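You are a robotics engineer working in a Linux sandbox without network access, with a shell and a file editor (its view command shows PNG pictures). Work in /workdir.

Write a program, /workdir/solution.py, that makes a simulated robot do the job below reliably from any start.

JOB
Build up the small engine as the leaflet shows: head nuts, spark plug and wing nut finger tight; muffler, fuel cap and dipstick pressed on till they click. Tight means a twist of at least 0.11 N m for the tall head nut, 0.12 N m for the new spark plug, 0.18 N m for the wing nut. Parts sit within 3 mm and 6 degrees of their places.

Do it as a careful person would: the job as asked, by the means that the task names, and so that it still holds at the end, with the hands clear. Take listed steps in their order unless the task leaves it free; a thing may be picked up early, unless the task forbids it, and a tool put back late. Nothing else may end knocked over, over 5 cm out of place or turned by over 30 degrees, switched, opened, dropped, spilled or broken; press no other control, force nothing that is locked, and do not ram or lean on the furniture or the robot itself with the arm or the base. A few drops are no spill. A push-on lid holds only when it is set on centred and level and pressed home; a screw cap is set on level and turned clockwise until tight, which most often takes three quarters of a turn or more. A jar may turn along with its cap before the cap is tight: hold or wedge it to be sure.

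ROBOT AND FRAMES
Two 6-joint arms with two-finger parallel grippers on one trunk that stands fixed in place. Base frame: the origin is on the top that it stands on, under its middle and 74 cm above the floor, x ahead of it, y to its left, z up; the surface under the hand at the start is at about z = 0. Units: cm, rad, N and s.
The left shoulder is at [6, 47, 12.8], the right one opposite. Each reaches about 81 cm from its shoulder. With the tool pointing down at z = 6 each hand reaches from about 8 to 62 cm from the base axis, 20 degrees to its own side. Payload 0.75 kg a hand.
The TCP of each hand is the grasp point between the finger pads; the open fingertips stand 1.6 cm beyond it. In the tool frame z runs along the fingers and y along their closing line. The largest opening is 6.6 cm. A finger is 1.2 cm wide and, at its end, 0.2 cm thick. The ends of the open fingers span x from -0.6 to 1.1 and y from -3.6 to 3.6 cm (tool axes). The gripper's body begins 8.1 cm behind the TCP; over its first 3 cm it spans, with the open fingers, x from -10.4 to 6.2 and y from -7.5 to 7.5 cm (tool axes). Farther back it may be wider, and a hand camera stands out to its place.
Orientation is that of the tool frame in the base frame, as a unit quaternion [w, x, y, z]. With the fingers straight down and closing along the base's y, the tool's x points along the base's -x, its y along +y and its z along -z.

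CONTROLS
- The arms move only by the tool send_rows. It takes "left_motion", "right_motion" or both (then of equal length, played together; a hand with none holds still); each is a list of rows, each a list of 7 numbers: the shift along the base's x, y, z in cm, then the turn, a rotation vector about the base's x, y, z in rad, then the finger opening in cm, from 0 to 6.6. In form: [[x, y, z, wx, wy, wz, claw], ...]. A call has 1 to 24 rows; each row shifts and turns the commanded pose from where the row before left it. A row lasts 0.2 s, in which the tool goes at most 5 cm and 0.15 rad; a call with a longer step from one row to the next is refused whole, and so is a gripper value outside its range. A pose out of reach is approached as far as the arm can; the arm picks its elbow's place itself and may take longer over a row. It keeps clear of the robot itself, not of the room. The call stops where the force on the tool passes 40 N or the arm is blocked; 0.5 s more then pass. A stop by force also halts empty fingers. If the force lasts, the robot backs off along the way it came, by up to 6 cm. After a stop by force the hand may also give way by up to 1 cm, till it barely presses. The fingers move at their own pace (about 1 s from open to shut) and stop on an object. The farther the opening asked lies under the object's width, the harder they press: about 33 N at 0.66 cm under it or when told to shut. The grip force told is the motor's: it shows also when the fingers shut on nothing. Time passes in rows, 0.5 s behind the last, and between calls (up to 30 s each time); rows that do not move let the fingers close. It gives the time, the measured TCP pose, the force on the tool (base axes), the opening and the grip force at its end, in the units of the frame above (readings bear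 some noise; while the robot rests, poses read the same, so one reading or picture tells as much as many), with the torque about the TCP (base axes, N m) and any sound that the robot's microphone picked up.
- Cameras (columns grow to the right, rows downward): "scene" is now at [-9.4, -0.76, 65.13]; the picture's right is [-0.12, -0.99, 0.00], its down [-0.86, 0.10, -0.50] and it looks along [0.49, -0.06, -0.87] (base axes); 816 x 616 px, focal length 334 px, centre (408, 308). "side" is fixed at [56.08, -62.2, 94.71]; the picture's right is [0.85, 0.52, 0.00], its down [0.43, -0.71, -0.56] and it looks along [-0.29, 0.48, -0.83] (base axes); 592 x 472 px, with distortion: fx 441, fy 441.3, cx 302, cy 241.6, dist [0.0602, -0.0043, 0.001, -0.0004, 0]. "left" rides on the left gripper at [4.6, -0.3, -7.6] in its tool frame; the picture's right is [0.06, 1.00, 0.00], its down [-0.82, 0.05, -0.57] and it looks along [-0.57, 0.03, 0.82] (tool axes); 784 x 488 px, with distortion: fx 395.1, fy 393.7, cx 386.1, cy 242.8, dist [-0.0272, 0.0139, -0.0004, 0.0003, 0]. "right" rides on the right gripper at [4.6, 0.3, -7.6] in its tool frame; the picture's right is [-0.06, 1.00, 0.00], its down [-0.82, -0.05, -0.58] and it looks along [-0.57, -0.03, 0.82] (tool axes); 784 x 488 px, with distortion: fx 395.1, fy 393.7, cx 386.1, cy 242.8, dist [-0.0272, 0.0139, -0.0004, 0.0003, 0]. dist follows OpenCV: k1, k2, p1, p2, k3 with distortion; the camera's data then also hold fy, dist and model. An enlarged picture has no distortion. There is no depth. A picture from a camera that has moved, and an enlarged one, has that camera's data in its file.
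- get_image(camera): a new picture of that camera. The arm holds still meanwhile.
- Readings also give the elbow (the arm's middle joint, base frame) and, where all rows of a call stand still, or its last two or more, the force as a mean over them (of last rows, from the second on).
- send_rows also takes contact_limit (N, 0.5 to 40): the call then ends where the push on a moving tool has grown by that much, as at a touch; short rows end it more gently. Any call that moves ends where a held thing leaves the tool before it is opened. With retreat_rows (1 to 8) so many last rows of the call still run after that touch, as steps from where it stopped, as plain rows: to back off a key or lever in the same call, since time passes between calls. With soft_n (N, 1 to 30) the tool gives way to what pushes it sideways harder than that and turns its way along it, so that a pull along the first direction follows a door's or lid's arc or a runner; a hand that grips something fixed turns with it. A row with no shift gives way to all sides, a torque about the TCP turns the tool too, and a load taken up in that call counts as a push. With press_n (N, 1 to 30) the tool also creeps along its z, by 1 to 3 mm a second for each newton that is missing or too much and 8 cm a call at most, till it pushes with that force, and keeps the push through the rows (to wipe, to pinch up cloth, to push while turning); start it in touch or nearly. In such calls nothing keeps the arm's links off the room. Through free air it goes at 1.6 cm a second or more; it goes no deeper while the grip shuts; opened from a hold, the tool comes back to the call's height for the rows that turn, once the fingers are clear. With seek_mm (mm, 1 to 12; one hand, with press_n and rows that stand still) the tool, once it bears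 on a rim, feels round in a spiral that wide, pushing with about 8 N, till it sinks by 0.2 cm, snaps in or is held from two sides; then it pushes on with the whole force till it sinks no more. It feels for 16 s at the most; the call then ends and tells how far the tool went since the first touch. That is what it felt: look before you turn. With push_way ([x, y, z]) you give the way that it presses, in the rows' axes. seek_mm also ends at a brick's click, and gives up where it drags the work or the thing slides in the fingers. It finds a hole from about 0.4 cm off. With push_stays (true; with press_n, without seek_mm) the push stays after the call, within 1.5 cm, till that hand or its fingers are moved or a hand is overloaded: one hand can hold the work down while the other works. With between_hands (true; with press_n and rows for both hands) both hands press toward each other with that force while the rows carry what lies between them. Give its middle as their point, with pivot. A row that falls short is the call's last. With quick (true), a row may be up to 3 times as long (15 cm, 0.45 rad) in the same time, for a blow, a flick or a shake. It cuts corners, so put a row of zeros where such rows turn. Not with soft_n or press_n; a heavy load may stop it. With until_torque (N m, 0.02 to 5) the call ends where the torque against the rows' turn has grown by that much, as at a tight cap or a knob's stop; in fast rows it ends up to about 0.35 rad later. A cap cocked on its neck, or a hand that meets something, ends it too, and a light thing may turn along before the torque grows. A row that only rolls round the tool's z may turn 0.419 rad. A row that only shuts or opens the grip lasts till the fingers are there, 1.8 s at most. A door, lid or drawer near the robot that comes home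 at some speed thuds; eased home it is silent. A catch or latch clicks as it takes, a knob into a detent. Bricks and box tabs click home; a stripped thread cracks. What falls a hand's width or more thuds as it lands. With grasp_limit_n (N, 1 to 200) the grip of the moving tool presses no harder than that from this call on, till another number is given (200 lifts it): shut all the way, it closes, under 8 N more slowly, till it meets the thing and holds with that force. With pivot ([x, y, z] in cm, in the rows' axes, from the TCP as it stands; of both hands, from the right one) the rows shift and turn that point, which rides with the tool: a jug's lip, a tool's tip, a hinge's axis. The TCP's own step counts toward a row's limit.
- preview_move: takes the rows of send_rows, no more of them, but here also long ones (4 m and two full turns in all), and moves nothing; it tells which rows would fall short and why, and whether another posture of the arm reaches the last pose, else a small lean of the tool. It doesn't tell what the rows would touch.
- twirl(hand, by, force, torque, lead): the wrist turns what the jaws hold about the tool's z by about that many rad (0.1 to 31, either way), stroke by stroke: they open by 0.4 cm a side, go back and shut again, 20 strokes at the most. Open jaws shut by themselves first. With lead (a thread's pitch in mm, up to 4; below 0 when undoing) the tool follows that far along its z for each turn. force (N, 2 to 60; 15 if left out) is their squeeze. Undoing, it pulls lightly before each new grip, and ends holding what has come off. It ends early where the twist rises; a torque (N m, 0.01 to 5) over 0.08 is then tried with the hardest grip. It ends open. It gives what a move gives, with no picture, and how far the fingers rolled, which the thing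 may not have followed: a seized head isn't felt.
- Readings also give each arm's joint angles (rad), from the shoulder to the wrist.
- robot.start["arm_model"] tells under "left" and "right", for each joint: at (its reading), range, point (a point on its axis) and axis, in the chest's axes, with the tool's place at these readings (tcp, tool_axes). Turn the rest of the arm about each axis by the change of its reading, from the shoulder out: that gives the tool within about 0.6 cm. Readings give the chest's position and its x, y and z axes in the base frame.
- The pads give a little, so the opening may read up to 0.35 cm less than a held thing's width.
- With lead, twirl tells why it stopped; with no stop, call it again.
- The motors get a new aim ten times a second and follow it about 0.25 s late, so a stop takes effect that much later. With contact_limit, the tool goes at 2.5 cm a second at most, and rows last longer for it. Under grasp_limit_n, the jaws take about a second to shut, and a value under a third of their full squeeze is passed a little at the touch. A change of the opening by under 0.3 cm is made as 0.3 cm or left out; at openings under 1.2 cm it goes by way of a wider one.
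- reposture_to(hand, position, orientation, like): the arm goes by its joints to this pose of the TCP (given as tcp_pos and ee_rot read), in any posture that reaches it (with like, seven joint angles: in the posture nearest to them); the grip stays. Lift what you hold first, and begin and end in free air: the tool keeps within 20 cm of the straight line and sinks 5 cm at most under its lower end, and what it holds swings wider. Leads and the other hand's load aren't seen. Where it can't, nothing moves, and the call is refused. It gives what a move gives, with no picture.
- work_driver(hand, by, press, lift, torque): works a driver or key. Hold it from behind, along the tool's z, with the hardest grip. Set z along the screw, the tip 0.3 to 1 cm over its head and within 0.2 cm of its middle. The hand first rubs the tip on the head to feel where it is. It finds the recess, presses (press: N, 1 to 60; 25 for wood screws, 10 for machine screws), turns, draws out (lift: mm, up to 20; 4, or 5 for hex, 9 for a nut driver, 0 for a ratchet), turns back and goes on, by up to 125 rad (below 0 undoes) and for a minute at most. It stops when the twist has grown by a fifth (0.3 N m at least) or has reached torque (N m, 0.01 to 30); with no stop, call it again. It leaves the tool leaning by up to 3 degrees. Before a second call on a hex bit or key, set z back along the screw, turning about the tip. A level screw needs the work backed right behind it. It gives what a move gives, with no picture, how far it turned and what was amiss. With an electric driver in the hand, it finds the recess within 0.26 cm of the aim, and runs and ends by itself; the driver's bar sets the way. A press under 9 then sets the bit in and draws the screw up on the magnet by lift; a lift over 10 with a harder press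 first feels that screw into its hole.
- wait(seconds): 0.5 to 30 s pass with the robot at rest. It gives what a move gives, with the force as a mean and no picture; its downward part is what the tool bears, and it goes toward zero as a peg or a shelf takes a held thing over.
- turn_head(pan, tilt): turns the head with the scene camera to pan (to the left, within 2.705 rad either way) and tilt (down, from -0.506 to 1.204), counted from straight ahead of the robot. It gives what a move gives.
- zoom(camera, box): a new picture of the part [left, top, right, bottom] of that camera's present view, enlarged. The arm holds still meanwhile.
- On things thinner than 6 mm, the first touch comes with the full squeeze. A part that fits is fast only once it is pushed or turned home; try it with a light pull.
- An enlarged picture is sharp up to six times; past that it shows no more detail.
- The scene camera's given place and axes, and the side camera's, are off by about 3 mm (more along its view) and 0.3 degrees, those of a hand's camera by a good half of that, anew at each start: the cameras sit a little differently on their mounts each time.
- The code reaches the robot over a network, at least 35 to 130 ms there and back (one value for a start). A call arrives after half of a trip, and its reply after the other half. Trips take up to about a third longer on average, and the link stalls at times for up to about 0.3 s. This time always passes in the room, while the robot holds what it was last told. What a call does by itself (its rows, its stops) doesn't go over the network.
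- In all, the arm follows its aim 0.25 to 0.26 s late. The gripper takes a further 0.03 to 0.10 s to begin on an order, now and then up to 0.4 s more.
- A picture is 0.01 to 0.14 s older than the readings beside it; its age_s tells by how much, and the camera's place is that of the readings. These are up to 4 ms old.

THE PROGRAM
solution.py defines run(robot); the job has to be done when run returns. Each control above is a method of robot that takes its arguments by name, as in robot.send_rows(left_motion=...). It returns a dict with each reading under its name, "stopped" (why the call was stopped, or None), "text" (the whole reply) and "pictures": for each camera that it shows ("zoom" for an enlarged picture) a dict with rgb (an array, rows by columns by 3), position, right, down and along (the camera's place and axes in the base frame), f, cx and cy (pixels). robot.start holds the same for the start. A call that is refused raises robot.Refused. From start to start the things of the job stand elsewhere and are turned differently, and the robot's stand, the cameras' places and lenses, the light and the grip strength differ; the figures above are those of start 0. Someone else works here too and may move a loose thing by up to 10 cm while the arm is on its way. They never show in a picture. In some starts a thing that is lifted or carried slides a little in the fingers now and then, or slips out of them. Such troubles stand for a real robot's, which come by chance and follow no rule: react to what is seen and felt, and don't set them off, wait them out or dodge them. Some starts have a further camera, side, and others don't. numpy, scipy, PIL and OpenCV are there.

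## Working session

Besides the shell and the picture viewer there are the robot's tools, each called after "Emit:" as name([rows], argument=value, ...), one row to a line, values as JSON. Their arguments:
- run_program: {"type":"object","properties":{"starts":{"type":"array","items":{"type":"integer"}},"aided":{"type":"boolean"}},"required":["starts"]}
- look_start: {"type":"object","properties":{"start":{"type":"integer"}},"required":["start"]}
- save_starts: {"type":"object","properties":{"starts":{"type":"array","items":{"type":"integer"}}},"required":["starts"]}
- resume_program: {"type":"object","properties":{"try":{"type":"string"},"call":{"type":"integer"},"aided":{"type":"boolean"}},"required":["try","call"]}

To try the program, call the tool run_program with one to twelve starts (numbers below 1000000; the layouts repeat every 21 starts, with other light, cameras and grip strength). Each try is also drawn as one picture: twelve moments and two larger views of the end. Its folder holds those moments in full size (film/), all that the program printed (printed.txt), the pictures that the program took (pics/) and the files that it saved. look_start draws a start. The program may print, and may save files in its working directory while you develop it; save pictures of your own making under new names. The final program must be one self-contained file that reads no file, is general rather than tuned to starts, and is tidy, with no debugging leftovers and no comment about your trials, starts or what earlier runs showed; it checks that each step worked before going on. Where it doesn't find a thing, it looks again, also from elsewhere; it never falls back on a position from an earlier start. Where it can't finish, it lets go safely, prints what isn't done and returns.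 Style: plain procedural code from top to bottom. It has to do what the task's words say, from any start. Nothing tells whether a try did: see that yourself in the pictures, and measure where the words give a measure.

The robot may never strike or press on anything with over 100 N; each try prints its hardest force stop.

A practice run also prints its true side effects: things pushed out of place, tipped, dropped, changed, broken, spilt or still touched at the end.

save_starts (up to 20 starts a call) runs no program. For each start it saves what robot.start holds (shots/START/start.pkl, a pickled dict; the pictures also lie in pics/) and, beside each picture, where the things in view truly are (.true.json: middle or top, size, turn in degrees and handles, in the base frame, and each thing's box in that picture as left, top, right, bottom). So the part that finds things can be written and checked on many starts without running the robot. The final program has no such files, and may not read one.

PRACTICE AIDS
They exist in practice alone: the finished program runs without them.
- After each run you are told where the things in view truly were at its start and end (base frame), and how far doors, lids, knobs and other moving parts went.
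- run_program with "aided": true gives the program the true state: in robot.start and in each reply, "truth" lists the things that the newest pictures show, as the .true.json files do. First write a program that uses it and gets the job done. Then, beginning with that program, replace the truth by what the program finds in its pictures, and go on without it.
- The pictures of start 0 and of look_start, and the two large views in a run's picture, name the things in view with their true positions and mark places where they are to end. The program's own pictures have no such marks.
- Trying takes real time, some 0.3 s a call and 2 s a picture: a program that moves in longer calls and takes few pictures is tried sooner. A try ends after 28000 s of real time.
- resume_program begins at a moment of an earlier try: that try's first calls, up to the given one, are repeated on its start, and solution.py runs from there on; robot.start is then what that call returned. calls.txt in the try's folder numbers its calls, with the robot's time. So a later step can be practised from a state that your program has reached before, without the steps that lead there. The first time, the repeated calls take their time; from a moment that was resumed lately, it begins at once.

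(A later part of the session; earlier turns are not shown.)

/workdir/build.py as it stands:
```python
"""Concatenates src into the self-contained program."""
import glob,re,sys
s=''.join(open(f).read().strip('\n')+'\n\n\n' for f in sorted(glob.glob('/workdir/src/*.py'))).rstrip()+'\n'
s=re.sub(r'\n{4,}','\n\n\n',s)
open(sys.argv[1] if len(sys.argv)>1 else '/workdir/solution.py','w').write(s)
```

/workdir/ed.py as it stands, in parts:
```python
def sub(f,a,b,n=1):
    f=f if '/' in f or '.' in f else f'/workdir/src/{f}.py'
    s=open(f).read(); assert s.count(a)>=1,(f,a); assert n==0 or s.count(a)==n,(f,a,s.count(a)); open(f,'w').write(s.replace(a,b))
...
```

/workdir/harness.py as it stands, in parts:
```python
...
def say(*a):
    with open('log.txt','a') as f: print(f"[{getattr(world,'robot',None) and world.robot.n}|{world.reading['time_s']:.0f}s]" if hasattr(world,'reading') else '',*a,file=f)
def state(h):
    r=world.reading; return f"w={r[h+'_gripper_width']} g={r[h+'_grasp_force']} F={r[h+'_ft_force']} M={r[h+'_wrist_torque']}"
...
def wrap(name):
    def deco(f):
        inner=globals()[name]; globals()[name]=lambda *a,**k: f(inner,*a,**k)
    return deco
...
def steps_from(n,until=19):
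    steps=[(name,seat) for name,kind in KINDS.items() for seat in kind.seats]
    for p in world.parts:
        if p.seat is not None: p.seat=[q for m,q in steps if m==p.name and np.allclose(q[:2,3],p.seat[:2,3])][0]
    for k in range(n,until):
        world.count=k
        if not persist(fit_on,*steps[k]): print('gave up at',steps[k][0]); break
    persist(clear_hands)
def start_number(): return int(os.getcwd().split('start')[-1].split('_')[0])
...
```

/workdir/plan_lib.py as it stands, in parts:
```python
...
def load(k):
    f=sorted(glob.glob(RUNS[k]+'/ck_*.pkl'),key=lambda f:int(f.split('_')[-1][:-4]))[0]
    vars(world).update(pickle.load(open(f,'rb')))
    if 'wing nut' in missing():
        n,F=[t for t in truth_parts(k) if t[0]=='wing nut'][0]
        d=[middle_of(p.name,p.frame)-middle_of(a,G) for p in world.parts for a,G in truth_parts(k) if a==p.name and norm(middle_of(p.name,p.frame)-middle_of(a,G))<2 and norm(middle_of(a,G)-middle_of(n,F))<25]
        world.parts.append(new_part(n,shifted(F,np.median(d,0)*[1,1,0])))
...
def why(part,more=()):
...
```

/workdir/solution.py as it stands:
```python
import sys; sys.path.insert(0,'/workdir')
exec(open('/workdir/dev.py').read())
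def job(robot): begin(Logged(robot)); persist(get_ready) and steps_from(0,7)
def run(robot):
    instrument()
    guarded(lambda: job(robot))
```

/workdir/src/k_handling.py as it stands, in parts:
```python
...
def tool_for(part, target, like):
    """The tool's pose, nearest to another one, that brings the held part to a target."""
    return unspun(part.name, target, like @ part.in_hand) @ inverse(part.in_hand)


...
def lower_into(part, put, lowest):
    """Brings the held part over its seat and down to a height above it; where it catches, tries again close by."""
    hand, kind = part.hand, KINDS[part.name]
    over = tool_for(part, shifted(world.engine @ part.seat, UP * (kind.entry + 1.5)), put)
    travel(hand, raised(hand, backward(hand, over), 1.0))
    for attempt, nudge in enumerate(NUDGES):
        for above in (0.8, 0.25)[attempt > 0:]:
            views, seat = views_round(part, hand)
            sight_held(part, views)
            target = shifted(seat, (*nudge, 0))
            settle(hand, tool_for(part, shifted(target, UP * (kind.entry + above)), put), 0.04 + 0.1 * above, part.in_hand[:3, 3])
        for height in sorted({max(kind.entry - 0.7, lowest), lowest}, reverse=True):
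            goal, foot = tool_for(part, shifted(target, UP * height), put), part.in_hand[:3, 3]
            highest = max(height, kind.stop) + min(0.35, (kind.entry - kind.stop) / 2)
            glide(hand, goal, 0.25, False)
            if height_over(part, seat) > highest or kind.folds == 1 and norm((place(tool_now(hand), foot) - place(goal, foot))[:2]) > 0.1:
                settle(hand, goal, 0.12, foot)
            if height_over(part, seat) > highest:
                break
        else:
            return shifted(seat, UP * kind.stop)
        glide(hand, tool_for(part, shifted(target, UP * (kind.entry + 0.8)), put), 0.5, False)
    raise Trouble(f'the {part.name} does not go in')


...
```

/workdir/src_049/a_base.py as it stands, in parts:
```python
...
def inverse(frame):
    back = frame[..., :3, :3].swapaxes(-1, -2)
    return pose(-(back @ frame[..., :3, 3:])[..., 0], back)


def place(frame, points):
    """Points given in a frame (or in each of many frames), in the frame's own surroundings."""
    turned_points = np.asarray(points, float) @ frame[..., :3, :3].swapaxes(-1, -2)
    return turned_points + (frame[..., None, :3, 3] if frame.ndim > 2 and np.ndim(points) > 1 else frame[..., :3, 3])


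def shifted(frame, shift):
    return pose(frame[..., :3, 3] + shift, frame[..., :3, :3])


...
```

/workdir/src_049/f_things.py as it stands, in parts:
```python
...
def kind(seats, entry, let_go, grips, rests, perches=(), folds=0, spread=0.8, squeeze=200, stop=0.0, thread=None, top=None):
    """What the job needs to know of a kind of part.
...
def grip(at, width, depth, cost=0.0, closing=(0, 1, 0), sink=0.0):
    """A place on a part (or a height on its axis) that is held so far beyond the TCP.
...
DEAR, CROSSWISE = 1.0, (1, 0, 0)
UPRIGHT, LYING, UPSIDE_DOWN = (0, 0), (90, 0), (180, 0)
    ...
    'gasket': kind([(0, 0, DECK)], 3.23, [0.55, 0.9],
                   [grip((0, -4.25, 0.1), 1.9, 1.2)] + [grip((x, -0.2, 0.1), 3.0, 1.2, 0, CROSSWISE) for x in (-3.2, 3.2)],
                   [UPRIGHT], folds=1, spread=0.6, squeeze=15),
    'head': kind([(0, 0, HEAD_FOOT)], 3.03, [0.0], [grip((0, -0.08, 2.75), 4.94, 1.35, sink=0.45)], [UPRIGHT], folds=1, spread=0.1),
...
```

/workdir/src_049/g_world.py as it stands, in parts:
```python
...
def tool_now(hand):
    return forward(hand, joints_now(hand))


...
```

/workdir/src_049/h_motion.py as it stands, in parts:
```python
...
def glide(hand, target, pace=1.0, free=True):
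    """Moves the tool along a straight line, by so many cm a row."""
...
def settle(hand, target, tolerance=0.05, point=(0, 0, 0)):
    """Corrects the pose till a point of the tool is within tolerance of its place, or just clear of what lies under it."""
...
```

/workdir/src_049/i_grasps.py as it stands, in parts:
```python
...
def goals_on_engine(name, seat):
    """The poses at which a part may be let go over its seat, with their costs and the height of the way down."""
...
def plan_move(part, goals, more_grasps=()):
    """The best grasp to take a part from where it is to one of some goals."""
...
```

```bash
cd /workdir && cat > t_hung.py <<'E'
from plan_lib import *
def hung(run,ck,n):
    vars(world).update(pickle.load(open(f'runs/{run}/ck_{ck}.pkl','rb')))
    d=pickle.load(open(glob.glob(f'runs/{run}/views/{n:04d}_set_gasket*')[0],'rb'))
    p=[p for p in world.parts if p.name=='gasket'][0]; p.frame,p.seat,p.seated=d['frame'],KINDS['gasket'].seats[0],True
    return p
if __name__=='__main__':
    p=hung('051_start105',294,334); print(place(inverse(world.engine@p.seat),place(p.frame,[(x,y,0) for x,y in STUDS]+[(-3.2,-.2,0),(3.2,-.2,0),(0,-4.25,0)])))
    why(p); print(plan_move(p,goals_on_engine('gasket',p.seat)).cost)
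E
python3 t_hung.py; grep -l "seated gasket 0\.[3-9]" runs/0[345]*/log.txt | while read f; do echo $f; grep -A3 -m1 "seated gasket 0\.[3-9]" $f | cut -c1-150; done
```

```text
[[-3.27  3.88  0.56]
 [ 3.55 -3.92  0.07]
 [ 2.72  4.04  0.61]
 [-3.65 -4.12  0.01]
 [-3.36 -0.32  0.27]
 [ 3.04 -0.14  0.32]
 [-0.04 -4.27  0.02]]
      left 46 reachable; room -0.07 cost 0.83 stage 2 tilt 4 grip [-3.2 -0.2  0.1] base True [-1.12  0.59  0.88  0.04  1.73  0.43] ('engine', np.float64(-0.07), [-0.6, 2.0, 1.6])
      left 46 reachable; room -0.08 cost 1.04 stage 2 tilt 4 grip [-3.2 -0.2  0.1] base True [-1.12  0.59  0.88  0.04  1.73 -2.71] ('engine', np.float64(-0.08), [0.7, -2.2, 1.6]) ('intake valve', np.float64(0.18), [1.0, -2.0, 1.6])
      left 46 reachable; room -0.08 cost 1.0 stage 2 tilt 4 grip [ 3.2 -0.2  0.1] base True [-0.99  0.62  0.82 -0.03  1.64 -2.59] ('engine', np.float64(-0.08), [-0.6, 2.2, 1.6])
      right 50 reachable; room -0.11 cost 0.24 stage 2 tilt 11 grip [-3.2 -0.2  0.1] base True [1.11 0.53 0.99 0.09 1.44 2.65] ('engine', np.float64(-0.11), [-0.6, 2.0, 1.6])
      right 50 reachable; room -0.14 cost 0.29 stage 2 tilt 19 grip [-3.2 -0.2  0.1] base True [1.08 0.43 1.18 0.16 1.24 2.59] ('engine', np.float64(-0.14), [-0.6, 2.2, 1.6])
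      right 50 reachable; room -0.15 cost 0.04 stage 2 tilt 11 grip [-3.2 -0.2  0.1] base True [ 1.11  0.53  0.99  0.09  1.44 -0.49] ('engine', np.float64(-0.15), [1.0, -2.2, 1.6]) ('intake valve', np.float64(0.22), [1.0, -2.0, 1.4])
inf
runs/034_start1/log.txt
[333|386s]   seated gasket 0.63 score 0.76 n 796 at [0.01 0.18 0.64] tilt 5.7
[333|386s]   plan gasket at [32.3 -2.5 16.7] 1.73 right lean 15 [-3.52  1.15  0.1 ] [ 1.   0.4  1.1  0.2  1.4 -0.5] [ 1.   0.4  1.3  0.1  1.3 -0.5]
[336|395s]   part gasket True score 0.87 n 26 off [ 0.72 -1.43 -1.22] [ 13.6  11.2 179. ]
[336|395s]   plan gasket at [33.  -3.9 15.5] inf
runs/040_start1/log.txt
[732|961s]   seated gasket 0.31 score 0.75 n 924 at [-0.01 -0.08  0.3 ] tilt 4.2
[734|963s]   engine right score 0.57 n 696 off [-0.    0.03 -0.02] [ 0.1  0.  -0.1] left [-0.    0.02 -0.02]
[735|963s]   engine side left score 0.55 n 815 off [-0.   -0.03 -0.01] [-0.  0. -0.]
[736|963s]   engine side scene score 0.62 n 937 off [-0. -0.  0.] [ 0.   0.1 -0. ]
runs/044_start17/log.txt
[350|487s]   seated gasket 0.33 score 0.76 n 807 at [0.13 0.11 0.36] tilt 4.4
[350|487s] == checkpoint done gasket
[350|487s] STEP head
[350|487s]   plan head at [49.6 10.1 -0. ] 0.45 left lean 15 [ 0.   -0.08  2.75] [-0.7  0.7  1.2  0.1  1.  -0.2] [-1.1  0.5  1.   0.2  1.6 -1.1]
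runs/045_start17/log.txt
[354|490s]   seated gasket 0.33 score 0.73 n 934 at [0.12 0.17 0.4 ] tilt 4.3
[354|490s]   plan gasket at [32.1  2.6 16.4] 2.59 right lean 15 [ 0.   -4.25  0.1 ] [ 1.1  0.6  0.9 -0.3  1.6 -2.1] [ 1.1  0.5  1.  -0.2  1.5 -2. ]
[357|502s]   part gasket True score 0.78 n 190 off [ 0.03 -0.03 -0.08] [ 0.4 -0.2 -0.2]
[364|508s]   settle 6 calls [-0.   -0.    0.08] 0.18
runs/050_start118/log.txt
[356|509s]   seated gasket 0.59 score 0.73 n 803 at [ 0.07 -0.22  0.58] tilt 5.3
[356|509s]   plan gasket at [32.4  2.3 16.5] 2.19 left lean 8 [ 3.2 -0.2  0.1] [-1.   0.6  0.9  0.   1.6  0.6] [-1.   0.6  0.9 -0.1  1.6  0.6]
[359|515s]   part gasket True score 0.77 n 183 off [0.02 0.04 0.05] [-0.1 -0.1 -0. ]
[366|522s]   settle 6 calls [-0.02 -0.03 -0.04] 0.13
runs/050_start122/log.txt
[305|445s]   seated gasket 0.6 score 0.74 n 809 at [ 0.1  -0.2   0.61] tilt 5.3
[305|445s]   plan gasket at [31.9  2.2 16.6] 2.16 left lean 15 [ 3.2 -0.2  0.1] [-1.   0.5  1.  -0.1  1.4 -2.5] [-0.9  0.5  1.1 -0.2  1.4 -2.5]
[309|457s]   part gasket True score 0.78 n 216 off [ 0.04  0.03 -0.01] [0.1 0.3 0.1]
[311|459s]   settle 1 calls [ 0.09 -0.02  0.  ] 0.15
runs/051_start105/log.txt
[334|403s]   seated gasket 0.32 score 0.66 n 803 at [-0.16 -0.03  0.31] tilt 4.0
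[334|403s]   plan gasket at [31.6  2.4 16.3] inf
[334|403s]   plan gasket at [31.6  2.4 16.3] inf
[334|403s]   plan gasket at [31.6  2.4 16.3] inf
```

```bash
cd /workdir && python3 - <<'E'
from ed import *
sub('src/f_things.py','''                   [grip((0, -4.25, 0.1), 1.9, 1.2)] + [grip((x, -0.2, 0.1), 3.0, 1.2, 0, CROSSWISE) for x in (-3.2, 3.2)],
                   [UPRIGHT], folds=1, spread=0.6, squeeze=15),''','''                   [grip((0, -4.25, 0.1), 1.9, 1.2), grip((0, 4.42, 0.1), 1.55, 1.2, 0.9),
                    *(grip((x, -0.2, 0.1), 3.0, 1.2, 0, CROSSWISE) for x in (-3.2, 3.2))],
                   [UPRIGHT], folds=1, spread=0.6, squeeze=15),''')
sub('src/k_handling.py','''        else:
            return shifted(seat, UP * kind.stop)
''','''        else:
            if part.name == 'gasket':  # on over the dowels, as far as the fingertips let it
                settle(hand, tool_for(part, shifted(target, UP * 0.5), put), 0.12, foot)
            return shifted(seat, UP * kind.stop)
''')
E
python3 t_hung.py | tail -7; cat mk4.sh; sed -n '/def steps_from/,$p' harness.py | head -40
```

```text
      left 58 reachable; room 0.17 cost 1.06 stage 2 tilt 4 grip [0.   4.42 0.1 ] base True [-1.02  0.47  1.07  0.04  1.66  2.1 ] ('engine', np.float64(0.17), [-0.6, 1.4, 1.6])
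      left 58 reachable; room 0.17 cost 0.96 stage 2 tilt 4 grip [0.   4.42 0.1 ] base True [-1.02  0.47  1.07  0.04  1.66 -1.05] ('engine', np.float64(0.17), [1.0, -1.4, 1.6])
      left 58 reachable; room 0.11 cost 1.27 stage 2 tilt 8 grip [0.   4.42 0.1 ] base True [-0.97  0.53  0.97 -0.07  1.76 -1.01] ('engine', np.float64(0.11), [-0.6, -1.4, 1.6])
      right 51 reachable; room -0.08 cost 1.75 stage 2 tilt 38 grip [0.   4.42 0.1 ] base True [ 1.33  0.71  0.82 -0.63  1.4  -1.77] ('engine', np.float64(-0.08), [-0.6, 1.4, 1.6])
      right 51 reachable; room -0.11 cost 0.24 stage 2 tilt 11 grip [-3.2 -0.2  0.1] base True [1.11 0.53 0.99 0.09 1.44 2.65] ('engine', np.float64(-0.11), [-0.6, 2.0, 1.6])
      right 51 reachable; room -0.14 cost 0.29 stage 2 tilt 19 grip [-3.2 -0.2  0.1] base True [1.08 0.43 1.18 0.16 1.24 2.59] ('engine', np.float64(-0.14), [-0.6, 2.2, 1.6])
2.7262815573724506
#!/bin/bash
# mk4.sh "python call" [RUN CALL]
if [ $# -le 1 ]; then body="begin(Logged(robot)); persist(get_ready) and $1"; else body="restore(robot,'/workdir/runs/$2/ck_$3.pkl'); $1"; fi
cat > /workdir/solution.py <<G
import sys; sys.path.insert(0,'/workdir')
exec(open('/workdir/dev.py').read())
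def job(robot): $body
def run(robot):
    instrument()
    guarded(lambda: job(robot))
G
def steps_from(n,until=19):
    steps=[(name,seat) for name,kind in KINDS.items() for seat in kind.seats]
    for p in world.parts:
        if p.seat is not None: p.seat=[q for m,q in steps if m==p.name and np.allclose(q[:2,3],p.seat[:2,3])][0]
    for k in range(n,until):
        world.count=k
        if not persist(fit_on,*steps[k]): print('gave up at',steps[k][0]); break
    persist(clear_hands)
def start_number(): return int(os.getcwd().split('start')[-1].split('_')[0])
def guarded(f):
    t=time.time()
    try: f()
    except Exception as e: say(traceback.format_exc()); print(repr(e))
    say('real',round(time.time()-t),'cpu',round(time.process_time())); pickle.dump(world.robot.log,open('log.pkl','wb'))

def sheet(files,out='/workdir/v/a.png',cols=5,px=300):
    montage([cv2.resize(i,(px,px*i.shape[0]//i.shape[1]),interpolation=cv2.INTER_AREA) for i in map(cv2.imread,files)],cols,out)
def check(part,hand):
    m=middle_of(part.name,part.frame)
    for cam in (hand,'scene'):
        v=look(cam) if cam==hand else look('scene',m,6); hide_behind([v],[part]); snap('set '+part.name,v,[(shape_of(part.name),part.frame)],m,shape_of(part.name).size+1.5)
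        keep('set '+part.name,views=[v],name=part.name,frame=part.frame)
    truth_of(part,m)
def truth_of(part,m=None):
    m=middle_of(part.name,part.frame) if m is None else m
    say('  truth',[(np.round(t['centre']-m,2),t['centre'][2],t['yaw'],t['tilt']) for t in world.robot.last_truth if NAMES.get(t['name'])==part.name and norm(m-t['centre'])<6])
def pull(name,k=0):
    seat=KINDS[name].seats[k]; say('STEP pull',name)
    try:
        if name in missing(): survey()
        ps=[p for p in world.parts if p.name==name and not p.seated]
        if not ps: raise Trouble('none')
        part=min(ps,key=lambda p:norm((middle_of(name,p.frame)-world.engine[:3,3])[:2])); part.seat=seat
        height_on_seat(part,bring(part)); world.tried=[]; checkpoint('pulled')
    except Exception as e: say('TROUBLE',e,[f'{q.name}:{q.lineno}' for q in traceback.extract_tb(e.__traceback__) if q.name!='_'][1:]); raise
def some(todo):
    steps=[(name,seat) for name,kind in KINDS.items() for seat in kind.seats]
    for t in todo[start_number()%21]:
        if not (persist(fit_on,*steps[t]) if isinstance(t,int) else persist(pull,*t)): print('gave up at',t); break
    persist(clear_hands)
```

```bash
cd /workdir && cat >> harness.py <<'E'
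def gasket_test(times=2):
    """Hangs the gasket on a dowel on purpose."""
    rng=np.random.default_rng(start_number()); left=[times]
    @wrap('let_go')
    def _(f,part,frame):
        if part.name=='gasket' and part.seated and left[0]>0:
            say('  gasket low at',place(inverse(world.engine@part.seat),(tool_now(part.hand)@part.in_hand)[:3,3]))
            left[0]-=1; a=rng.uniform(0,2*np.pi)
            glide(part.hand,shifted(tool_now(part.hand),UP*.6),.3,False)
            settle(part.hand,shifted(tool_now(part.hand),(.2*np.cos(a),.2*np.sin(a),0)),.06)
        if part.name=='gasket': say('  gasket let go at',place(inverse(world.engine@part.seat),(tool_now(part.hand)@part.in_hand)[:3,3]),state(part.hand))
        f(part,frame)
    steps_from(2,5)
E
./mk4.sh "gasket_test()"
```

```text
(no output)
```

Emit:
run_program(starts=[105,1,4,12,19,20,5,17])

```text
start 105: the program ran to its end; ended at 277 s after 241 calls; force stops 0; side effects: none; picture: runs/052_start105/film.png
truly, at the start (base frame, cm): intake valve middle [32.3, -14.5, 0.7], turned -75.0 degrees; exhaust valve middle [46.8, -5.1, 0.7], turned 37.0 degrees; dowel sleeve middle [34.8, 41.2, 0.7], turned -97.0 degrees; dowel sleeve middle [57.3, 13.1, 0.7], turned 85.0 degrees; copper head gasket middle [49.7, 26.7, 1.3], turned -80.0 degrees; cylinder head middle [18.5, 20.4, 1.5], turned -111.0 degrees; air cleaner pan middle [50.0, 5.9, 0.7], turned -89.0 degrees; pleated element middle [10.1, -0.3, 1.8], turned -158.0 degrees; air cleaner lid middle [20.8, -31.1, 0.6], turned -23.0 degrees; tank strainer middle [20.0, -0.8, 1.6], turned 99.0 degrees; tall head nut middle [7.6, -25.2, 0.9], turned -25.0 degrees; tall head nut middle [21.6, -46.8, 0.9], turned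 80.0 degrees; tall head nut middle [27.5, -21.5, 0.9], turned -105.0 degrees; tall head nut middle [16.9, -19.5, 0.9], turned -143.0 degrees; new spark plug middle [44.0, -32.8, 6.4], turned -96.0 degrees; wing nut middle [36.3, -42.3, 0.8], turned -38.0 degrees
truly, at the end (base frame, cm): intake valve middle [32.3, -14.5, 0.7], turned -75.0 degrees; exhaust valve middle [46.8, -5.1, 0.7], turned 37.0 degrees; dowel sleeve middle [29.0, 6.5, 16.0], turned -141.0 degrees; dowel sleeve middle [35.6, -1.5, 16.0], turned 34.0 degrees; copper head gasket middle [32.0, 2.5, 16.1], turned -90.0 degrees; cylinder head middle [18.5, 20.4, 1.5], turned -111.0 degrees; air cleaner pan middle [50.0, 5.9, 0.7], turned -89.0 degrees; pleated element middle [10.1, -0.3, 1.8], turned -158.0 degrees; air cleaner lid middle [20.8, -31.1, 0.6], turned -23.0 degrees; tank strainer middle [20.0, -0.8, 1.6], turned 99.0 degrees; tall head nut middle [7.6, -25.2, 0.9], turned -25.0 degrees; tall head nut middle [21.6, -46.8, 0.9], turned 80.0 degrees; tall head nut middle [27.5, -21.5, 0.9], turned -105.0 degrees; tall head nut middle [16.9, -19.5, 0.9], turned -143.0 degrees; new spark plug middle [44.0, -32.8, 6.4], turned -96.0 degrees; wing nut middle [36.3, -42.3, 0.8], turned -38.0 degrees

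start 1: the program ran to its end; ended at 387 s after 326 calls; force stops 0; side effects: none; picture: runs/052_start1/film.png
truly, at the start (base frame, cm): intake valve middle [19.2, -38.2, 0.7], turned -129.0 degrees; exhaust valve middle [28.4, -54.8, 0.7], turned 166.0 degrees; dowel sleeve middle [9.7, 29.3, 0.7], turned -74.0 degrees; dowel sleeve middle [42.9, 16.7, 0.7], turned -139.0 degrees; copper head gasket middle [43.7, 28.9, 1.3], turned -90.0 degrees; cylinder head middle [31.1, 23.4, 1.5], turned -99.0 degrees; air cleaner pan middle [23.5, -20.5, 0.7], turned 24.0 degrees; pleated element middle [16.7, -6.8, 1.8], turned 128.0 degrees; air cleaner lid middle [35.3, -34.8, 0.6], turned 149.0 degrees; tank strainer middle [49.3, 16.9, 1.6], turned 59.0 degrees; tall head nut middle [47.9, -6.5, 0.9], turned 156.0 degrees; tall head nut middle [26.8, -30.6, 0.9], turned -171.0 degrees; tall head nut middle [15.7, -25.9, 0.9], turned 135.0 degrees; new spark plug middle [46.0, -33.7, 6.4], turned -87.0 degrees; wing nut middle [36.4, -27.0, 0.8], turned 129.0 degrees; muffler middle [54.9, 25.7, 2.1], turned -158.0 degrees
truly, at the end (base frame, cm): intake valve middle [19.2, -38.2, 0.7], turned -129.0 degrees; exhaust valve middle [28.4, -54.8, 0.7], turned 166.0 degrees; dowel sleeve middle [29.0, 1.5, 16.0], turned -91.0 degrees; dowel sleeve middle [35.6, -6.5, 16.0], turned -96.0 degrees; copper head gasket middle [32.1, -2.6, 16.1], turned -90.0 degrees; cylinder head middle [31.1, 23.4, 1.5], turned -99.0 degrees; air cleaner pan middle [23.5, -20.5, 0.7], turned 24.0 degrees; pleated element middle [16.7, -6.8, 1.8], turned 128.0 degrees; air cleaner lid middle [35.3, -34.8, 0.6], turned 149.0 degrees; tank strainer middle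 [49.3, 16.9, 1.6], turned 59.0 degrees; tall head nut middle [47.9, -6.5, 0.9], turned 156.0 degrees; tall head nut middle [26.8, -30.6, 0.9], turned -171.0 degrees; tall head nut middle [15.7, -25.9, 0.9], turned 135.0 degrees; new spark plug middle [46.0, -33.7, 6.4], turned -87.0 degrees; wing nut middle [36.4, -27.0, 0.8], turned 129.0 degrees; muffler middle [54.9, 25.7, 2.1], turned -158.0 degrees
trouble: the gasket stands too high

start 4: the program ran to its end; ended at 420 s after 302 calls; force stops 0; side effects: none; picture: runs/052_start4/film.png
truly, at the start (base frame, cm): intake valve middle [20.2, 2.6, 0.7], turned -116.0 degrees; exhaust valve middle [30.1, -23.7, 0.7], turned -9.0 degrees; dowel sleeve middle [52.4, 10.3, 0.7], turned 146.0 degrees; dowel sleeve middle [49.1, 18.8, 0.7], turned -106.0 degrees; copper head gasket middle [36.3, 32.3, 1.3], turned -71.0 degrees; cylinder head middle [44.8, 51.6, 1.5], turned -86.0 degrees; air cleaner pan middle [35.1, -40.4, 0.7], turned -125.0 degrees; pleated element middle [20.8, -26.3, 1.8], turned 33.0 degrees; air cleaner lid middle [19.5, -16.0, 0.6], turned 137.0 degrees; tank strainer middle [14.9, 34.8, 1.6], turned 54.0 degrees; tall head nut middle [46.6, 6.6, 0.9], turned 46.0 degrees; tall head nut middle [10.8, -17.1, 0.9], turned 73.0 degrees; tall head nut middle [13.7, -4.7, 0.9], turned -88.0 degrees; tall head nut middle [47.3, -2.0, 0.9], turned -111.0 degrees; new spark plug middle [46.2, -24.1, 6.4], turned -80.0 degrees; wing nut middle [28.2, -16.0, 0.8], turned -71.0 degrees
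truly, at the end (base frame, cm): intake valve middle [20.2, 2.6, 0.7], turned -116.0 degrees; exhaust valve middle [30.1, -23.7, 0.7], turned -9.0 degrees; dowel sleeve middle [29.0, 11.5, 16.0], turned 131.0 degrees; dowel sleeve middle [35.6, 3.5, 16.0], turned -165.0 degrees; copper head gasket middle [32.0, 7.5, 16.1], turned -90.0 degrees; cylinder head middle [44.8, 51.6, 1.5], turned -86.0 degrees; air cleaner pan middle [35.1, -40.4, 0.7], turned -125.0 degrees; pleated element middle [20.8, -26.3, 1.8], turned 33.0 degrees; air cleaner lid middle [19.5, -16.0, 0.6], turned 137.0 degrees; tank strainer middle [14.9, 34.8, 1.6], turned 54.0 degrees; tall head nut middle [46.6, 6.6, 0.9], turned 46.0 degrees; tall head nut middle [10.8, -17.1, 0.9], turned 73.0 degrees; tall head nut middle [13.7, -4.7, 0.9], turned -88.0 degrees; tall head nut middle [47.3, -2.0, 0.9], turned -111.0 degrees; new spark plug middle [46.2, -24.1, 6.4], turned -80.0 degrees; wing nut middle [28.2, -16.0, 0.8], turned -71.0 degrees
trouble: the dowel sleeve cannot be taken

start 12: the program ran to its end; ended at 376 s after 314 calls; force stops 0; side effects: none; picture: runs/052_start12/film.png
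truly, at the start (base frame, cm): intake valve middle [21.0, -22.6, 0.7], turned 64.0 degrees; exhaust valve middle [42.2, 8.1, 0.7], turned -21.0 degrees; dowel sleeve middle [40.8, 1.3, 0.7], turned -46.0 degrees; dowel sleeve middle [4.3, 33.9, 0.7], turned -112.0 degrees; copper head gasket middle [49.9, 20.0, 1.3], turned -101.0 degrees; cylinder head middle [22.0, 27.8, 1.5], turned 64.0 degrees; air cleaner pan middle [5.9, -13.7, 0.7], turned 75.0 degrees; pleated element middle [25.1, -32.1, 1.8], turned -109.0 degrees; air cleaner lid middle [8.4, -28.2, 0.6], turned 54.0 degrees; tank strainer middle [46.5, 44.7, 1.6], turned 127.0 degrees; tall head nut middle [39.9, -7.3, 0.9], turned -114.0 degrees; tall head nut middle [32.6, -29.2, 0.9], turned -65.0 degrees; tall head nut middle [35.7, -47.7, 0.9], turned -126.0 degrees; tall head nut middle [19.5, -39.4, 0.9], turned 97.0 degrees; new spark plug middle [41.2, -28.0, 6.4], turned -92.0 degrees; wing nut middle [16.1, -5.4, 0.8], turned -26.0 degrees
truly, at the end (base frame, cm): intake valve middle [21.0, -22.6, 0.7], turned 64.0 degrees; exhaust valve middle [42.2, 8.1, 0.7], turned -21.0 degrees; dowel sleeve middle [24.0, 6.5, 16.0], turned -15.0 degrees; dowel sleeve middle [30.6, -1.5, 16.0], turned 162.0 degrees; copper head gasket middle [27.0, 2.5, 16.1], turned -90.0 degrees; cylinder head middle [22.0, 27.8, 1.5], turned 64.0 degrees; air cleaner pan middle [5.9, -13.7, 0.7], turned 75.0 degrees; pleated element middle [25.1, -32.1, 1.8], turned -109.0 degrees; air cleaner lid middle [8.4, -28.2, 0.6], turned 54.0 degrees; tank strainer middle [46.5, 44.7, 1.6], turned 127.0 degrees; tall head nut middle [39.9, -7.3, 0.9], turned -114.0 degrees; tall head nut middle [32.6, -29.2, 0.9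], turned -65.0 degrees; tall head nut middle [35.7, -47.7, 0.9], turned -126.0 degrees; tall head nut middle [19.5, -39.4, 0.9], turned 97.0 degrees; new spark plug middle [41.2, -28.0, 6.4], turned -92.0 degrees; wing nut middle [16.1, -5.4, 0.8], turned -26.0 degrees
trouble: the gasket stands too high

start 19: the program ran to its end; ended at 466 s after 411 calls; force stops 0; side effects: none; picture: runs/052_start19/film.png
truly, at the start (base frame, cm): intake valve middle [37.0, -36.8, 0.7], turned 136.0 degrees; exhaust valve middle [43.7, 15.6, 0.7], turned -35.0 degrees; dowel sleeve middle [35.5, 26.7, 0.7], turned -162.0 degrees; dowel sleeve middle [13.9, 19.4, 0.7], turned -62.0 degrees; copper head gasket middle [33.3, 35.4, 1.3], turned -85.0 degrees; cylinder head middle [43.8, 50.3, 1.5], turned 113.0 degrees; air cleaner pan middle [26.7, -23.6, 0.7], turned 78.0 degrees; pleated element middle [0.5, -10.1, 1.8], turned -36.0 degrees; air cleaner lid middle [39.4, -4.2, 0.6], turned -138.0 degrees; tank strainer middle [31.7, 49.8, 1.6], turned -89.0 degrees; tall head nut middle [14.5, 2.4, 0.9], turned -165.0 degrees; tall head nut middle [11.4, 7.4, 0.9], turned -149.0 degrees; tall head nut middle [32.5, -5.9, 0.9], turned 37.0 degrees; tall head nut middle [31.6, -33.8, 0.9], turned -102.0 degrees; new spark plug middle [39.0, -22.9, 6.4], turned -90.0 degrees; wing nut middle [10.3, -4.1, 0.8], turned -53.0 degrees
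truly, at the end (base frame, cm): intake valve middle [37.0, -36.8, 0.7], turned 136.0 degrees; exhaust valve middle [43.7, 15.6, 0.7], turned -35.0 degrees; dowel sleeve middle [30.6, 3.5, 16.0], turned 103.0 degrees; dowel sleeve middle [24.0, 11.5, 16.0], turned 53.0 degrees; copper head gasket middle [27.0, 7.5, 16.1], turned -91.0 degrees; cylinder head middle [43.8, 50.3, 1.5], turned 113.0 degrees; air cleaner pan middle [26.7, -23.6, 0.7], turned 78.0 degrees; pleated element middle [0.5, -10.1, 1.8], turned -36.0 degrees; air cleaner lid middle [39.4, -4.2, 0.6], turned -138.0 degrees; tank strainer middle [31.7, 49.8, 1.6], turned -89.0 degrees; tall head nut middle [14.5, 2.4, 0.9], turned -165.0 degrees; tall head nut middle [11.4, 7.4, 0.9], turned -149.0 degrees; tall head nut middle [32.5, -5.9, 0.9], turned 37.0 degrees; tall head nut middle [31.6, -33.8, 0.9], turned -102.0 degrees; new spark plug middle [39.0, -22.9, 6.4], turned -90.0 degrees; wing nut middle [10.3, -4.1, 0.8], turned -53.0 degrees
trouble: the gasket is not in the hand

start 20: the program ran to its end; ended at 394 s after 314 calls; force stops 0; side effects: none; picture: runs/052_start20/film.png
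truly, at the start (base frame, cm): intake valve middle [41.1, 0.0, 0.7], turned -16.0 degrees; exhaust valve middle [27.8, -31.9, 0.7], turned 25.0 degrees; dowel sleeve middle [15.5, -7.1, 0.7], turned -6.0 degrees; dowel sleeve middle [19.7, 26.2, 0.7], turned -144.0 degrees; copper head gasket middle [43.2, 24.1, 1.3], turned -51.0 degrees; cylinder head middle [53.1, 9.5, 1.5], turned 86.0 degrees; air cleaner pan middle [27.9, -44.5, 0.7], turned -36.0 degrees; pleated element middle [6.5, -10.1, 1.8], turned -173.0 degrees; air cleaner lid middle [26.3, -20.3, 0.6], turned -134.0 degrees; tank strainer middle [33.7, 39.6, 1.6], turned 86.0 degrees; tall head nut middle [35.2, -29.2, 0.9], turned 153.0 degrees; tall head nut middle [22.5, -28.1, 0.9], turned 77.0 degrees; tall head nut middle [34.0, -20.4, 0.9], turned -35.0 degrees; tall head nut middle [16.4, -28.2, 0.9], turned 65.0 degrees; new spark plug middle [42.2, -25.2, 6.4], turned -91.0 degrees; wing nut middle [36.4, -45.4, 0.8], turned 141.0 degrees
truly, at the end (base frame, cm): intake valve middle [41.1, 0.0, 0.7], turned -16.0 degrees; exhaust valve middle [27.8, -31.9, 0.7], turned 25.0 degrees; dowel sleeve middle [30.6, -6.5, 16.0], turned 51.0 degrees; dowel sleeve middle [24.0, 1.5, 16.0], turned -137.0 degrees; copper head gasket middle [27.0, -2.6, 16.1], turned -90.0 degrees; cylinder head middle [53.1, 9.5, 1.5], turned 86.0 degrees; air cleaner pan middle [27.9, -44.5, 0.7], turned -36.0 degrees; pleated element middle [6.5, -10.1, 1.8], turned -173.0 degrees; air cleaner lid middle [26.3, -20.3, 0.6], turned -134.0 degrees; tank strainer middle [33.7, 39.6, 1.6], turned 86.0 degrees; tall head nut middle [35.2, -29.2, 0.9], turned 153.0 degrees; tall head nut middle [22.5, -28.1,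 0.9], turned 77.0 degrees; tall head nut middle [34.0, -20.4, 0.9], turned -35.0 degrees; tall head nut middle [16.4, -28.2, 0.9], turned 65.0 degrees; new spark plug middle [42.2, -25.2, 6.4], turned -91.0 degrees; wing nut middle [36.4, -45.4, 0.8], turned 141.0 degrees
trouble: the dowel sleeve is not where it was
trouble: the gasket stands too high

start 5: the program ran to its end; ended at 285 s after 241 calls; force stops 0; side effects: none; picture: runs/052_start5/film.png
truly, at the start (base frame, cm): intake valve middle [38.3, -22.6, 0.7], turned 71.0 degrees; exhaust valve middle [28.6, -25.1, 0.7], turned -12.0 degrees; dowel sleeve middle [21.2, 8.0, 0.7], turned -59.0 degrees; dowel sleeve middle [20.4, 3.5, 0.7], turned 114.0 degrees; copper head gasket middle [40.5, 24.9, 1.3], turned -108.0 degrees; cylinder head middle [20.4, 33.0, 1.5], turned 34.0 degrees; air cleaner pan middle [49.2, -0.9, 0.7], turned 19.0 degrees; pleated element middle [18.6, -24.3, 1.8], turned 2.0 degrees; air cleaner lid middle [23.7, -55.1, 0.6], turned -141.0 degrees; tank strainer middle [63.0, 9.2, 1.6], turned -166.0 degrees; tall head nut middle [12.8, -10.4, 0.9], turned 30.0 degrees; tall head nut middle [18.1, -10.7, 0.9], turned -163.0 degrees; tall head nut middle [42.3, -54.6, 0.9], turned -87.0 degrees; tall head nut middle [17.2, -36.5, 0.9], turned 89.0 degrees; new spark plug middle [38.3, -38.3, 6.4], turned -120.0 degrees; wing nut middle [34.4, -52.8, 0.8], turned -40.0 degrees
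truly, at the end (base frame, cm): intake valve middle [38.3, -22.6, 0.7], turned 71.0 degrees; exhaust valve middle [28.6, -25.1, 0.7], turned -12.0 degrees; dowel sleeve middle [29.0, -3.5, 16.0], turned -105.0 degrees; dowel sleeve middle [35.6, -11.5, 16.0], turned 85.0 degrees; copper head gasket middle [32.0, -7.5, 16.1], turned -90.0 degrees; cylinder head middle [20.4, 33.0, 1.5], turned 34.0 degrees; air cleaner pan middle [49.2, -0.9, 0.7], turned 19.0 degrees; pleated element middle [18.6, -24.3, 1.8], turned 2.0 degrees; air cleaner lid middle [23.7, -55.1, 0.6], turned -141.0 degrees; tank strainer middle [63.0, 9.2, 1.6], turned -166.0 degrees; tall head nut middle [12.8, -10.4, 0.9], turned 30.0 degrees; tall head nut middle [18.1, -10.7, 0.9], turned -163.0 degrees; tall head nut middle [42.3, -54.6, 0.9], turned -87.0 degrees; tall head nut middle [17.2, -36.5, 0.9], turned 89.0 degrees; new spark plug middle [38.3, -38.3, 6.4], turned -120.0 degrees; wing nut middle [34.4, -52.8, 0.8], turned -40.0 degrees

start 17: the program ran to its end; ended at 271 s after 197 calls; force stops 0; side effects: none; picture: runs/052_start17/film.png
truly, at the start (base frame, cm): intake valve middle [41.7, -12.0, 0.7], turned -95.0 degrees; exhaust valve middle [35.8, -26.4, 0.7], turned -110.0 degrees; dowel sleeve middle [17.6, 35.3, 0.7], turned -100.0 degrees; dowel sleeve middle [34.7, 29.5, 0.7], turned -61.0 degrees; copper head gasket middle [46.4, 27.2, 1.3], turned -116.0 degrees; cylinder head middle [49.7, 10.3, 1.5], turned -119.0 degrees; air cleaner pan middle [25.8, -41.8, 0.7], turned 97.0 degrees; pleated element middle [45.3, -4.2, 1.8], turned -99.0 degrees; air cleaner lid middle [31.8, -19.1, 0.6], turned 87.0 degrees; tank strainer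 middle [10.6, 32.7, 1.6], turned -147.0 degrees; tall head nut middle [51.6, -2.3, 0.9], turned -18.0 degrees; tall head nut middle [43.5, -41.2, 0.9], turned 127.0 degrees; tall head nut middle [27.7, -25.5, 0.9], turned 34.0 degrees; tall head nut middle [20.8, -11.7, 0.9], turned 1.0 degrees; new spark plug middle [45.4, -29.0, 6.4], turned -96.0 degrees; wing nut middle [23.4, -20.3, 0.8], turned 114.0 degrees
truly, at the end (base frame, cm): intake valve middle [41.7, -12.0, 0.7], turned -95.0 degrees; exhaust valve middle [35.8, -26.4, 0.7], turned -110.0 degrees; dowel sleeve middle [35.6, -1.5, 16.0], turned 107.0 degrees; dowel sleeve middle [29.0, 6.5, 16.0], turned -74.0 degrees; copper head gasket middle [31.9, 2.5, 16.1], turned -90.0 degrees; cylinder head middle [49.7, 10.3, 1.5], turned -119.0 degrees; air cleaner pan middle [25.8, -41.8, 0.7], turned 97.0 degrees; pleated element middle [45.3, -4.2, 1.8], turned -99.0 degrees; air cleaner lid middle [31.8, -19.1, 0.6], turned 87.0 degrees; tank strainer middle [10.6, 32.7, 1.6], turned -147.0 degrees; tall head nut middle [51.6, -2.3, 0.9], turned -18.0 degrees; tall head nut middle [43.5, -41.2, 0.9], turned 127.0 degrees; tall head nut middle [27.7, -25.5, 0.9], turned 34.0 degrees; tall head nut middle [20.8, -11.7, 0.9], turned 1.0 degrees; new spark plug middle [45.4, -29.0, 6.4], turned -96.0 degrees; wing nut middle [23.4, -20.3, 0.8], turned 114.0 degrees
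```

```bash
cd /workdir; for d in runs/052_start*; do echo "== $d"; grep "gasket low\|gasket let go\|seated gasket\|plan gasket\|TROUBLE\|   ! " $d/log.txt | sed 's/  */ /g; s/ M=.*//; s/score.* at/at/; s/ \[[^]]*\] \[[^]]*\]$//' | cut -c1-120; done
```

```text
== runs/052_start1
[168|206s] plan gasket at [44. 28.6 1.2] 1.91 left lean 15 [-3.2 -0.2 0.1]
[207|253s] gasket low at [ 0. -0. 0.49]
[215|260s] gasket let go at [-0.3 -0.09 0.82] w=2.64 g=16.1 F=[7.6, -15.4, 2.7]
[220|262s] seated gasket 0.58 at [-0.25 -0.2 0.6 ] tilt 5.3
[220|262s] plan gasket at [32. -2.9 16.6] 1.93 right lean 0 [-3.2 -0.2 0.1]
[259|305s] gasket low at [-0.13 -0.04 0.51]
[265|310s] gasket let go at [ 0.01 -0.21 1.05] w=2.66 g=15.7 F=[7.7, 14.3, 3.3]
[270|314s] seated gasket 0.6 at [ 0.04 -0.19 0.59] tilt 5.4
[270|314s] TROUBLE the gasket stands too high []
[277|330s] seated gasket 0.59 at [ 0.05 -0.18 0.56] tilt 5.5
[277|330s] plan gasket at [32.3 -2.9 16.5] 2.25 right lean 7 [ 3.2 -0.2 0.1]
[319|375s] gasket let go at [ 0.03 -0.1 0.45] w=2.68 g=12.3 F=[12.5, 17.0, 4.7]
[324|378s] seated gasket -0.06 at [ 0.08 -0.04 -0.06] tilt 0.3
== runs/052_start105
[194|216s] plan gasket at [49.5 26.6 1.2] 1.39 left lean 0 [-3.2 -0.2 0.1]
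[232|263s] gasket low at [-0.02 0.04 0.41]
[234|265s] gasket let go at [-0.13 -0.06 0.61] w=2.66 g=12.5 F=[-6.2, 14.3, -5.1]
[239|268s] seated gasket -0.04 at [-0.02 -0.01 -0.05] tilt 0.4
== runs/052_start12
[167|210s] plan gasket at [50.2 20.1 1.2] 1.41 left lean 0 [-3.2 -0.2 0.1]
[198|250s] gasket low at [-0. 0.01 0.61]
[206|257s] gasket let go at [-0.05 0.26 0.99] w=2.66 g=12.8 F=[-5.3, 14.7, -5.5]
[211|260s] seated gasket 0.65 at [-0.03 0.23 0.65] tilt 6.0
[211|260s] plan gasket at [27.2 2.9 16.7] 1.45 left lean 0 [-3.2 -0.2 0.1]
[252|300s] gasket low at [-0. 0.06 0.53]
[260|307s] gasket let go at [ 0.22 -0.05 1.46] w=2.63 g=13.3 F=[5.5, -14.2, 3.0]
[265|310s] seated gasket 0.63 at [ 0.22 -0.07 0.64] tilt 5.8
[265|310s] TROUBLE the gasket stands too high []
[272|326s] seated gasket 0.63 at [ 0.23 -0.04 0.65] tilt 5.9
[272|326s] plan gasket at [27.5 2.6 16.7] 1.82 right lean 15 [ 0. -4.25 0.1 ]
[307|364s] gasket let go at [0.03 0.02 0.55] w=1.72 g=15.9 F=[5.2, 15.4, 2.6]
[312|367s] seated gasket -0.06 at [ 0.06 0.02 -0.06] tilt 0.1
== runs/052_start17
[153|213s] plan gasket at [46.4 27. 1.2] 1.45 left lean 0 [-3.2 -0.2 0.1]
[183|253s] gasket low at [0.07 0. 0.58]
[190|259s] gasket let go at [ 0.1 -0.1 0.9] w=2.67 g=12.3 F=[-2.3, 5.9, -4.2]
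[195|262s] seated gasket -0.05 at [-0.08 0.01 -0.03] tilt 0.4
== runs/052_start19
[184|244s] plan gasket at [33. 35.5 1.2] 1.40 left lean 0 [-3.2 -0.2 0.1]
[224|293s] gasket low at [0.02 0.04 0.61]
[232|299s] gasket let go at [-0.18 0.27 0.81] w=2.63 g=13.3 F=[-5.6, 11.0, -5.4]
[237|302s] seated gasket 0.64 at [-0.16 0.26 0.66] tilt 0.3
[237|302s] plan gasket at [26.6 7.9 16.7] 1.42 left lean 0 [-3.2 -0.2 0.1]
[256|322s] ! send_rows stopped=stopped in row 9 (left hand): the held thing left the tool; the commanded pose is now the
[258|326s] TROUBLE the gasket is not in the hand ['bring:288', 'take:199', '<lambda>:48', 'sight_held:101']
[405|455s] seated gasket -0.05 at [ 0. -0.04 -0. ] tilt 0.3
[409|458s] seated gasket -0.05 at [-0. -0.01 -0.02] tilt 0.3
== runs/052_start20
[119|170s] TROUBLE the dowel sleeve is not where it was ['bring:288', 'take:169', 'doubt:24']
[167|229s] plan gasket at [43.1 23.8 1.2] 1.57 left lean 8 [-3.2 -0.2 0.1]
[205|274s] gasket low at [0.02 0.01 0.51]
[213|280s] gasket let go at [-0.02 0.2 0.99] w=2.67 g=12.3 F=[3.0, -12.6, 4.6]
[218|284s] seated gasket 0.65 at [-0.06 0.27 0.62] tilt 2.7
[218|284s] plan gasket at [26.8 -2.4 16.6] 1.45 right lean 0 [-3.2 -0.2 0.1]
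[257|324s] gasket low at [-0.01 -0.02 0.64]
[265|331s] gasket let go at [-0.28 -0.13 1.04] w=2.67 g=12.9 F=[2.0, 4.4, -1.4]
[270|334s] seated gasket 0.58 at [-0.26 -0.11 0.59] tilt 5.3
[270|334s] TROUBLE the gasket stands too high []
[277|350s] seated gasket 0.58 at [-0.24 -0.09 0.55] tilt 5.4
[277|350s] plan gasket at [26.6 -2.7 16.5] 1.67 right lean 0 [ 3.2 -0.2 0.1]
[307|382s] gasket let go at [ 0. -0.03 0.47] w=2.67 g=12.5 F=[10.1, 16.8, 4.0]
[312|385s] seated gasket -0.05 at [ 0.03 -0.13 0.03] tilt 0.4
== runs/052_start4
[162|209s] TROUBLE the dowel sleeve cannot be taken ['bring:293', 'doubt:24']
[253|360s] plan gasket at [36.8 31.9 1.3] 1.37 left lean 0 [ 3.2 -0.2 0.1]
[292|406s] gasket low at [-0.02 -0.04 0.4 ]
[295|408s] gasket let go at [ 0.22 -0.11 0.72] w=2.67 g=12.7 F=[-9.5, 13.0, -6.9]
[300|412s] seated gasket -0.06 at [ 0.1 -0.04 0.09] tilt 0.3
== runs/052_start5
[190|220s] plan gasket at [40.5 25.1 1.2] 2.35 left lean 23 [-3.2 -0.2 0.1]
[231|270s] gasket low at [0.06 0.03 0.6 ]
[234|272s] gasket let go at [ 0.13 -0.12 0.83] w=2.64 g=12.2 F=[9.5, -19.3, 3.4]
[239|276s] seated gasket -0.05 at [-0.02 0.02 -0.05] tilt 0.1
```

```bash
cd /workdir && cp -r src src_052 && python3 build.py && wc solution.py && python3 -m py_compile solution.py && (python3 -m pyflakes solution.py 2>&1 | head -20); awk 'length>120' solution.py | wc -l; grep -n -i -E "debug|trial|start [0-9]|run [0-9]|todo|truth|open\(|pickle" solution.py | head -30
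```

```text
  2264  14390 114651 solution.py
python3.13: No module named pyflakes
84
1370:    """Grasps a little askew that get at a part in a tight place, found by trial and error."""
```

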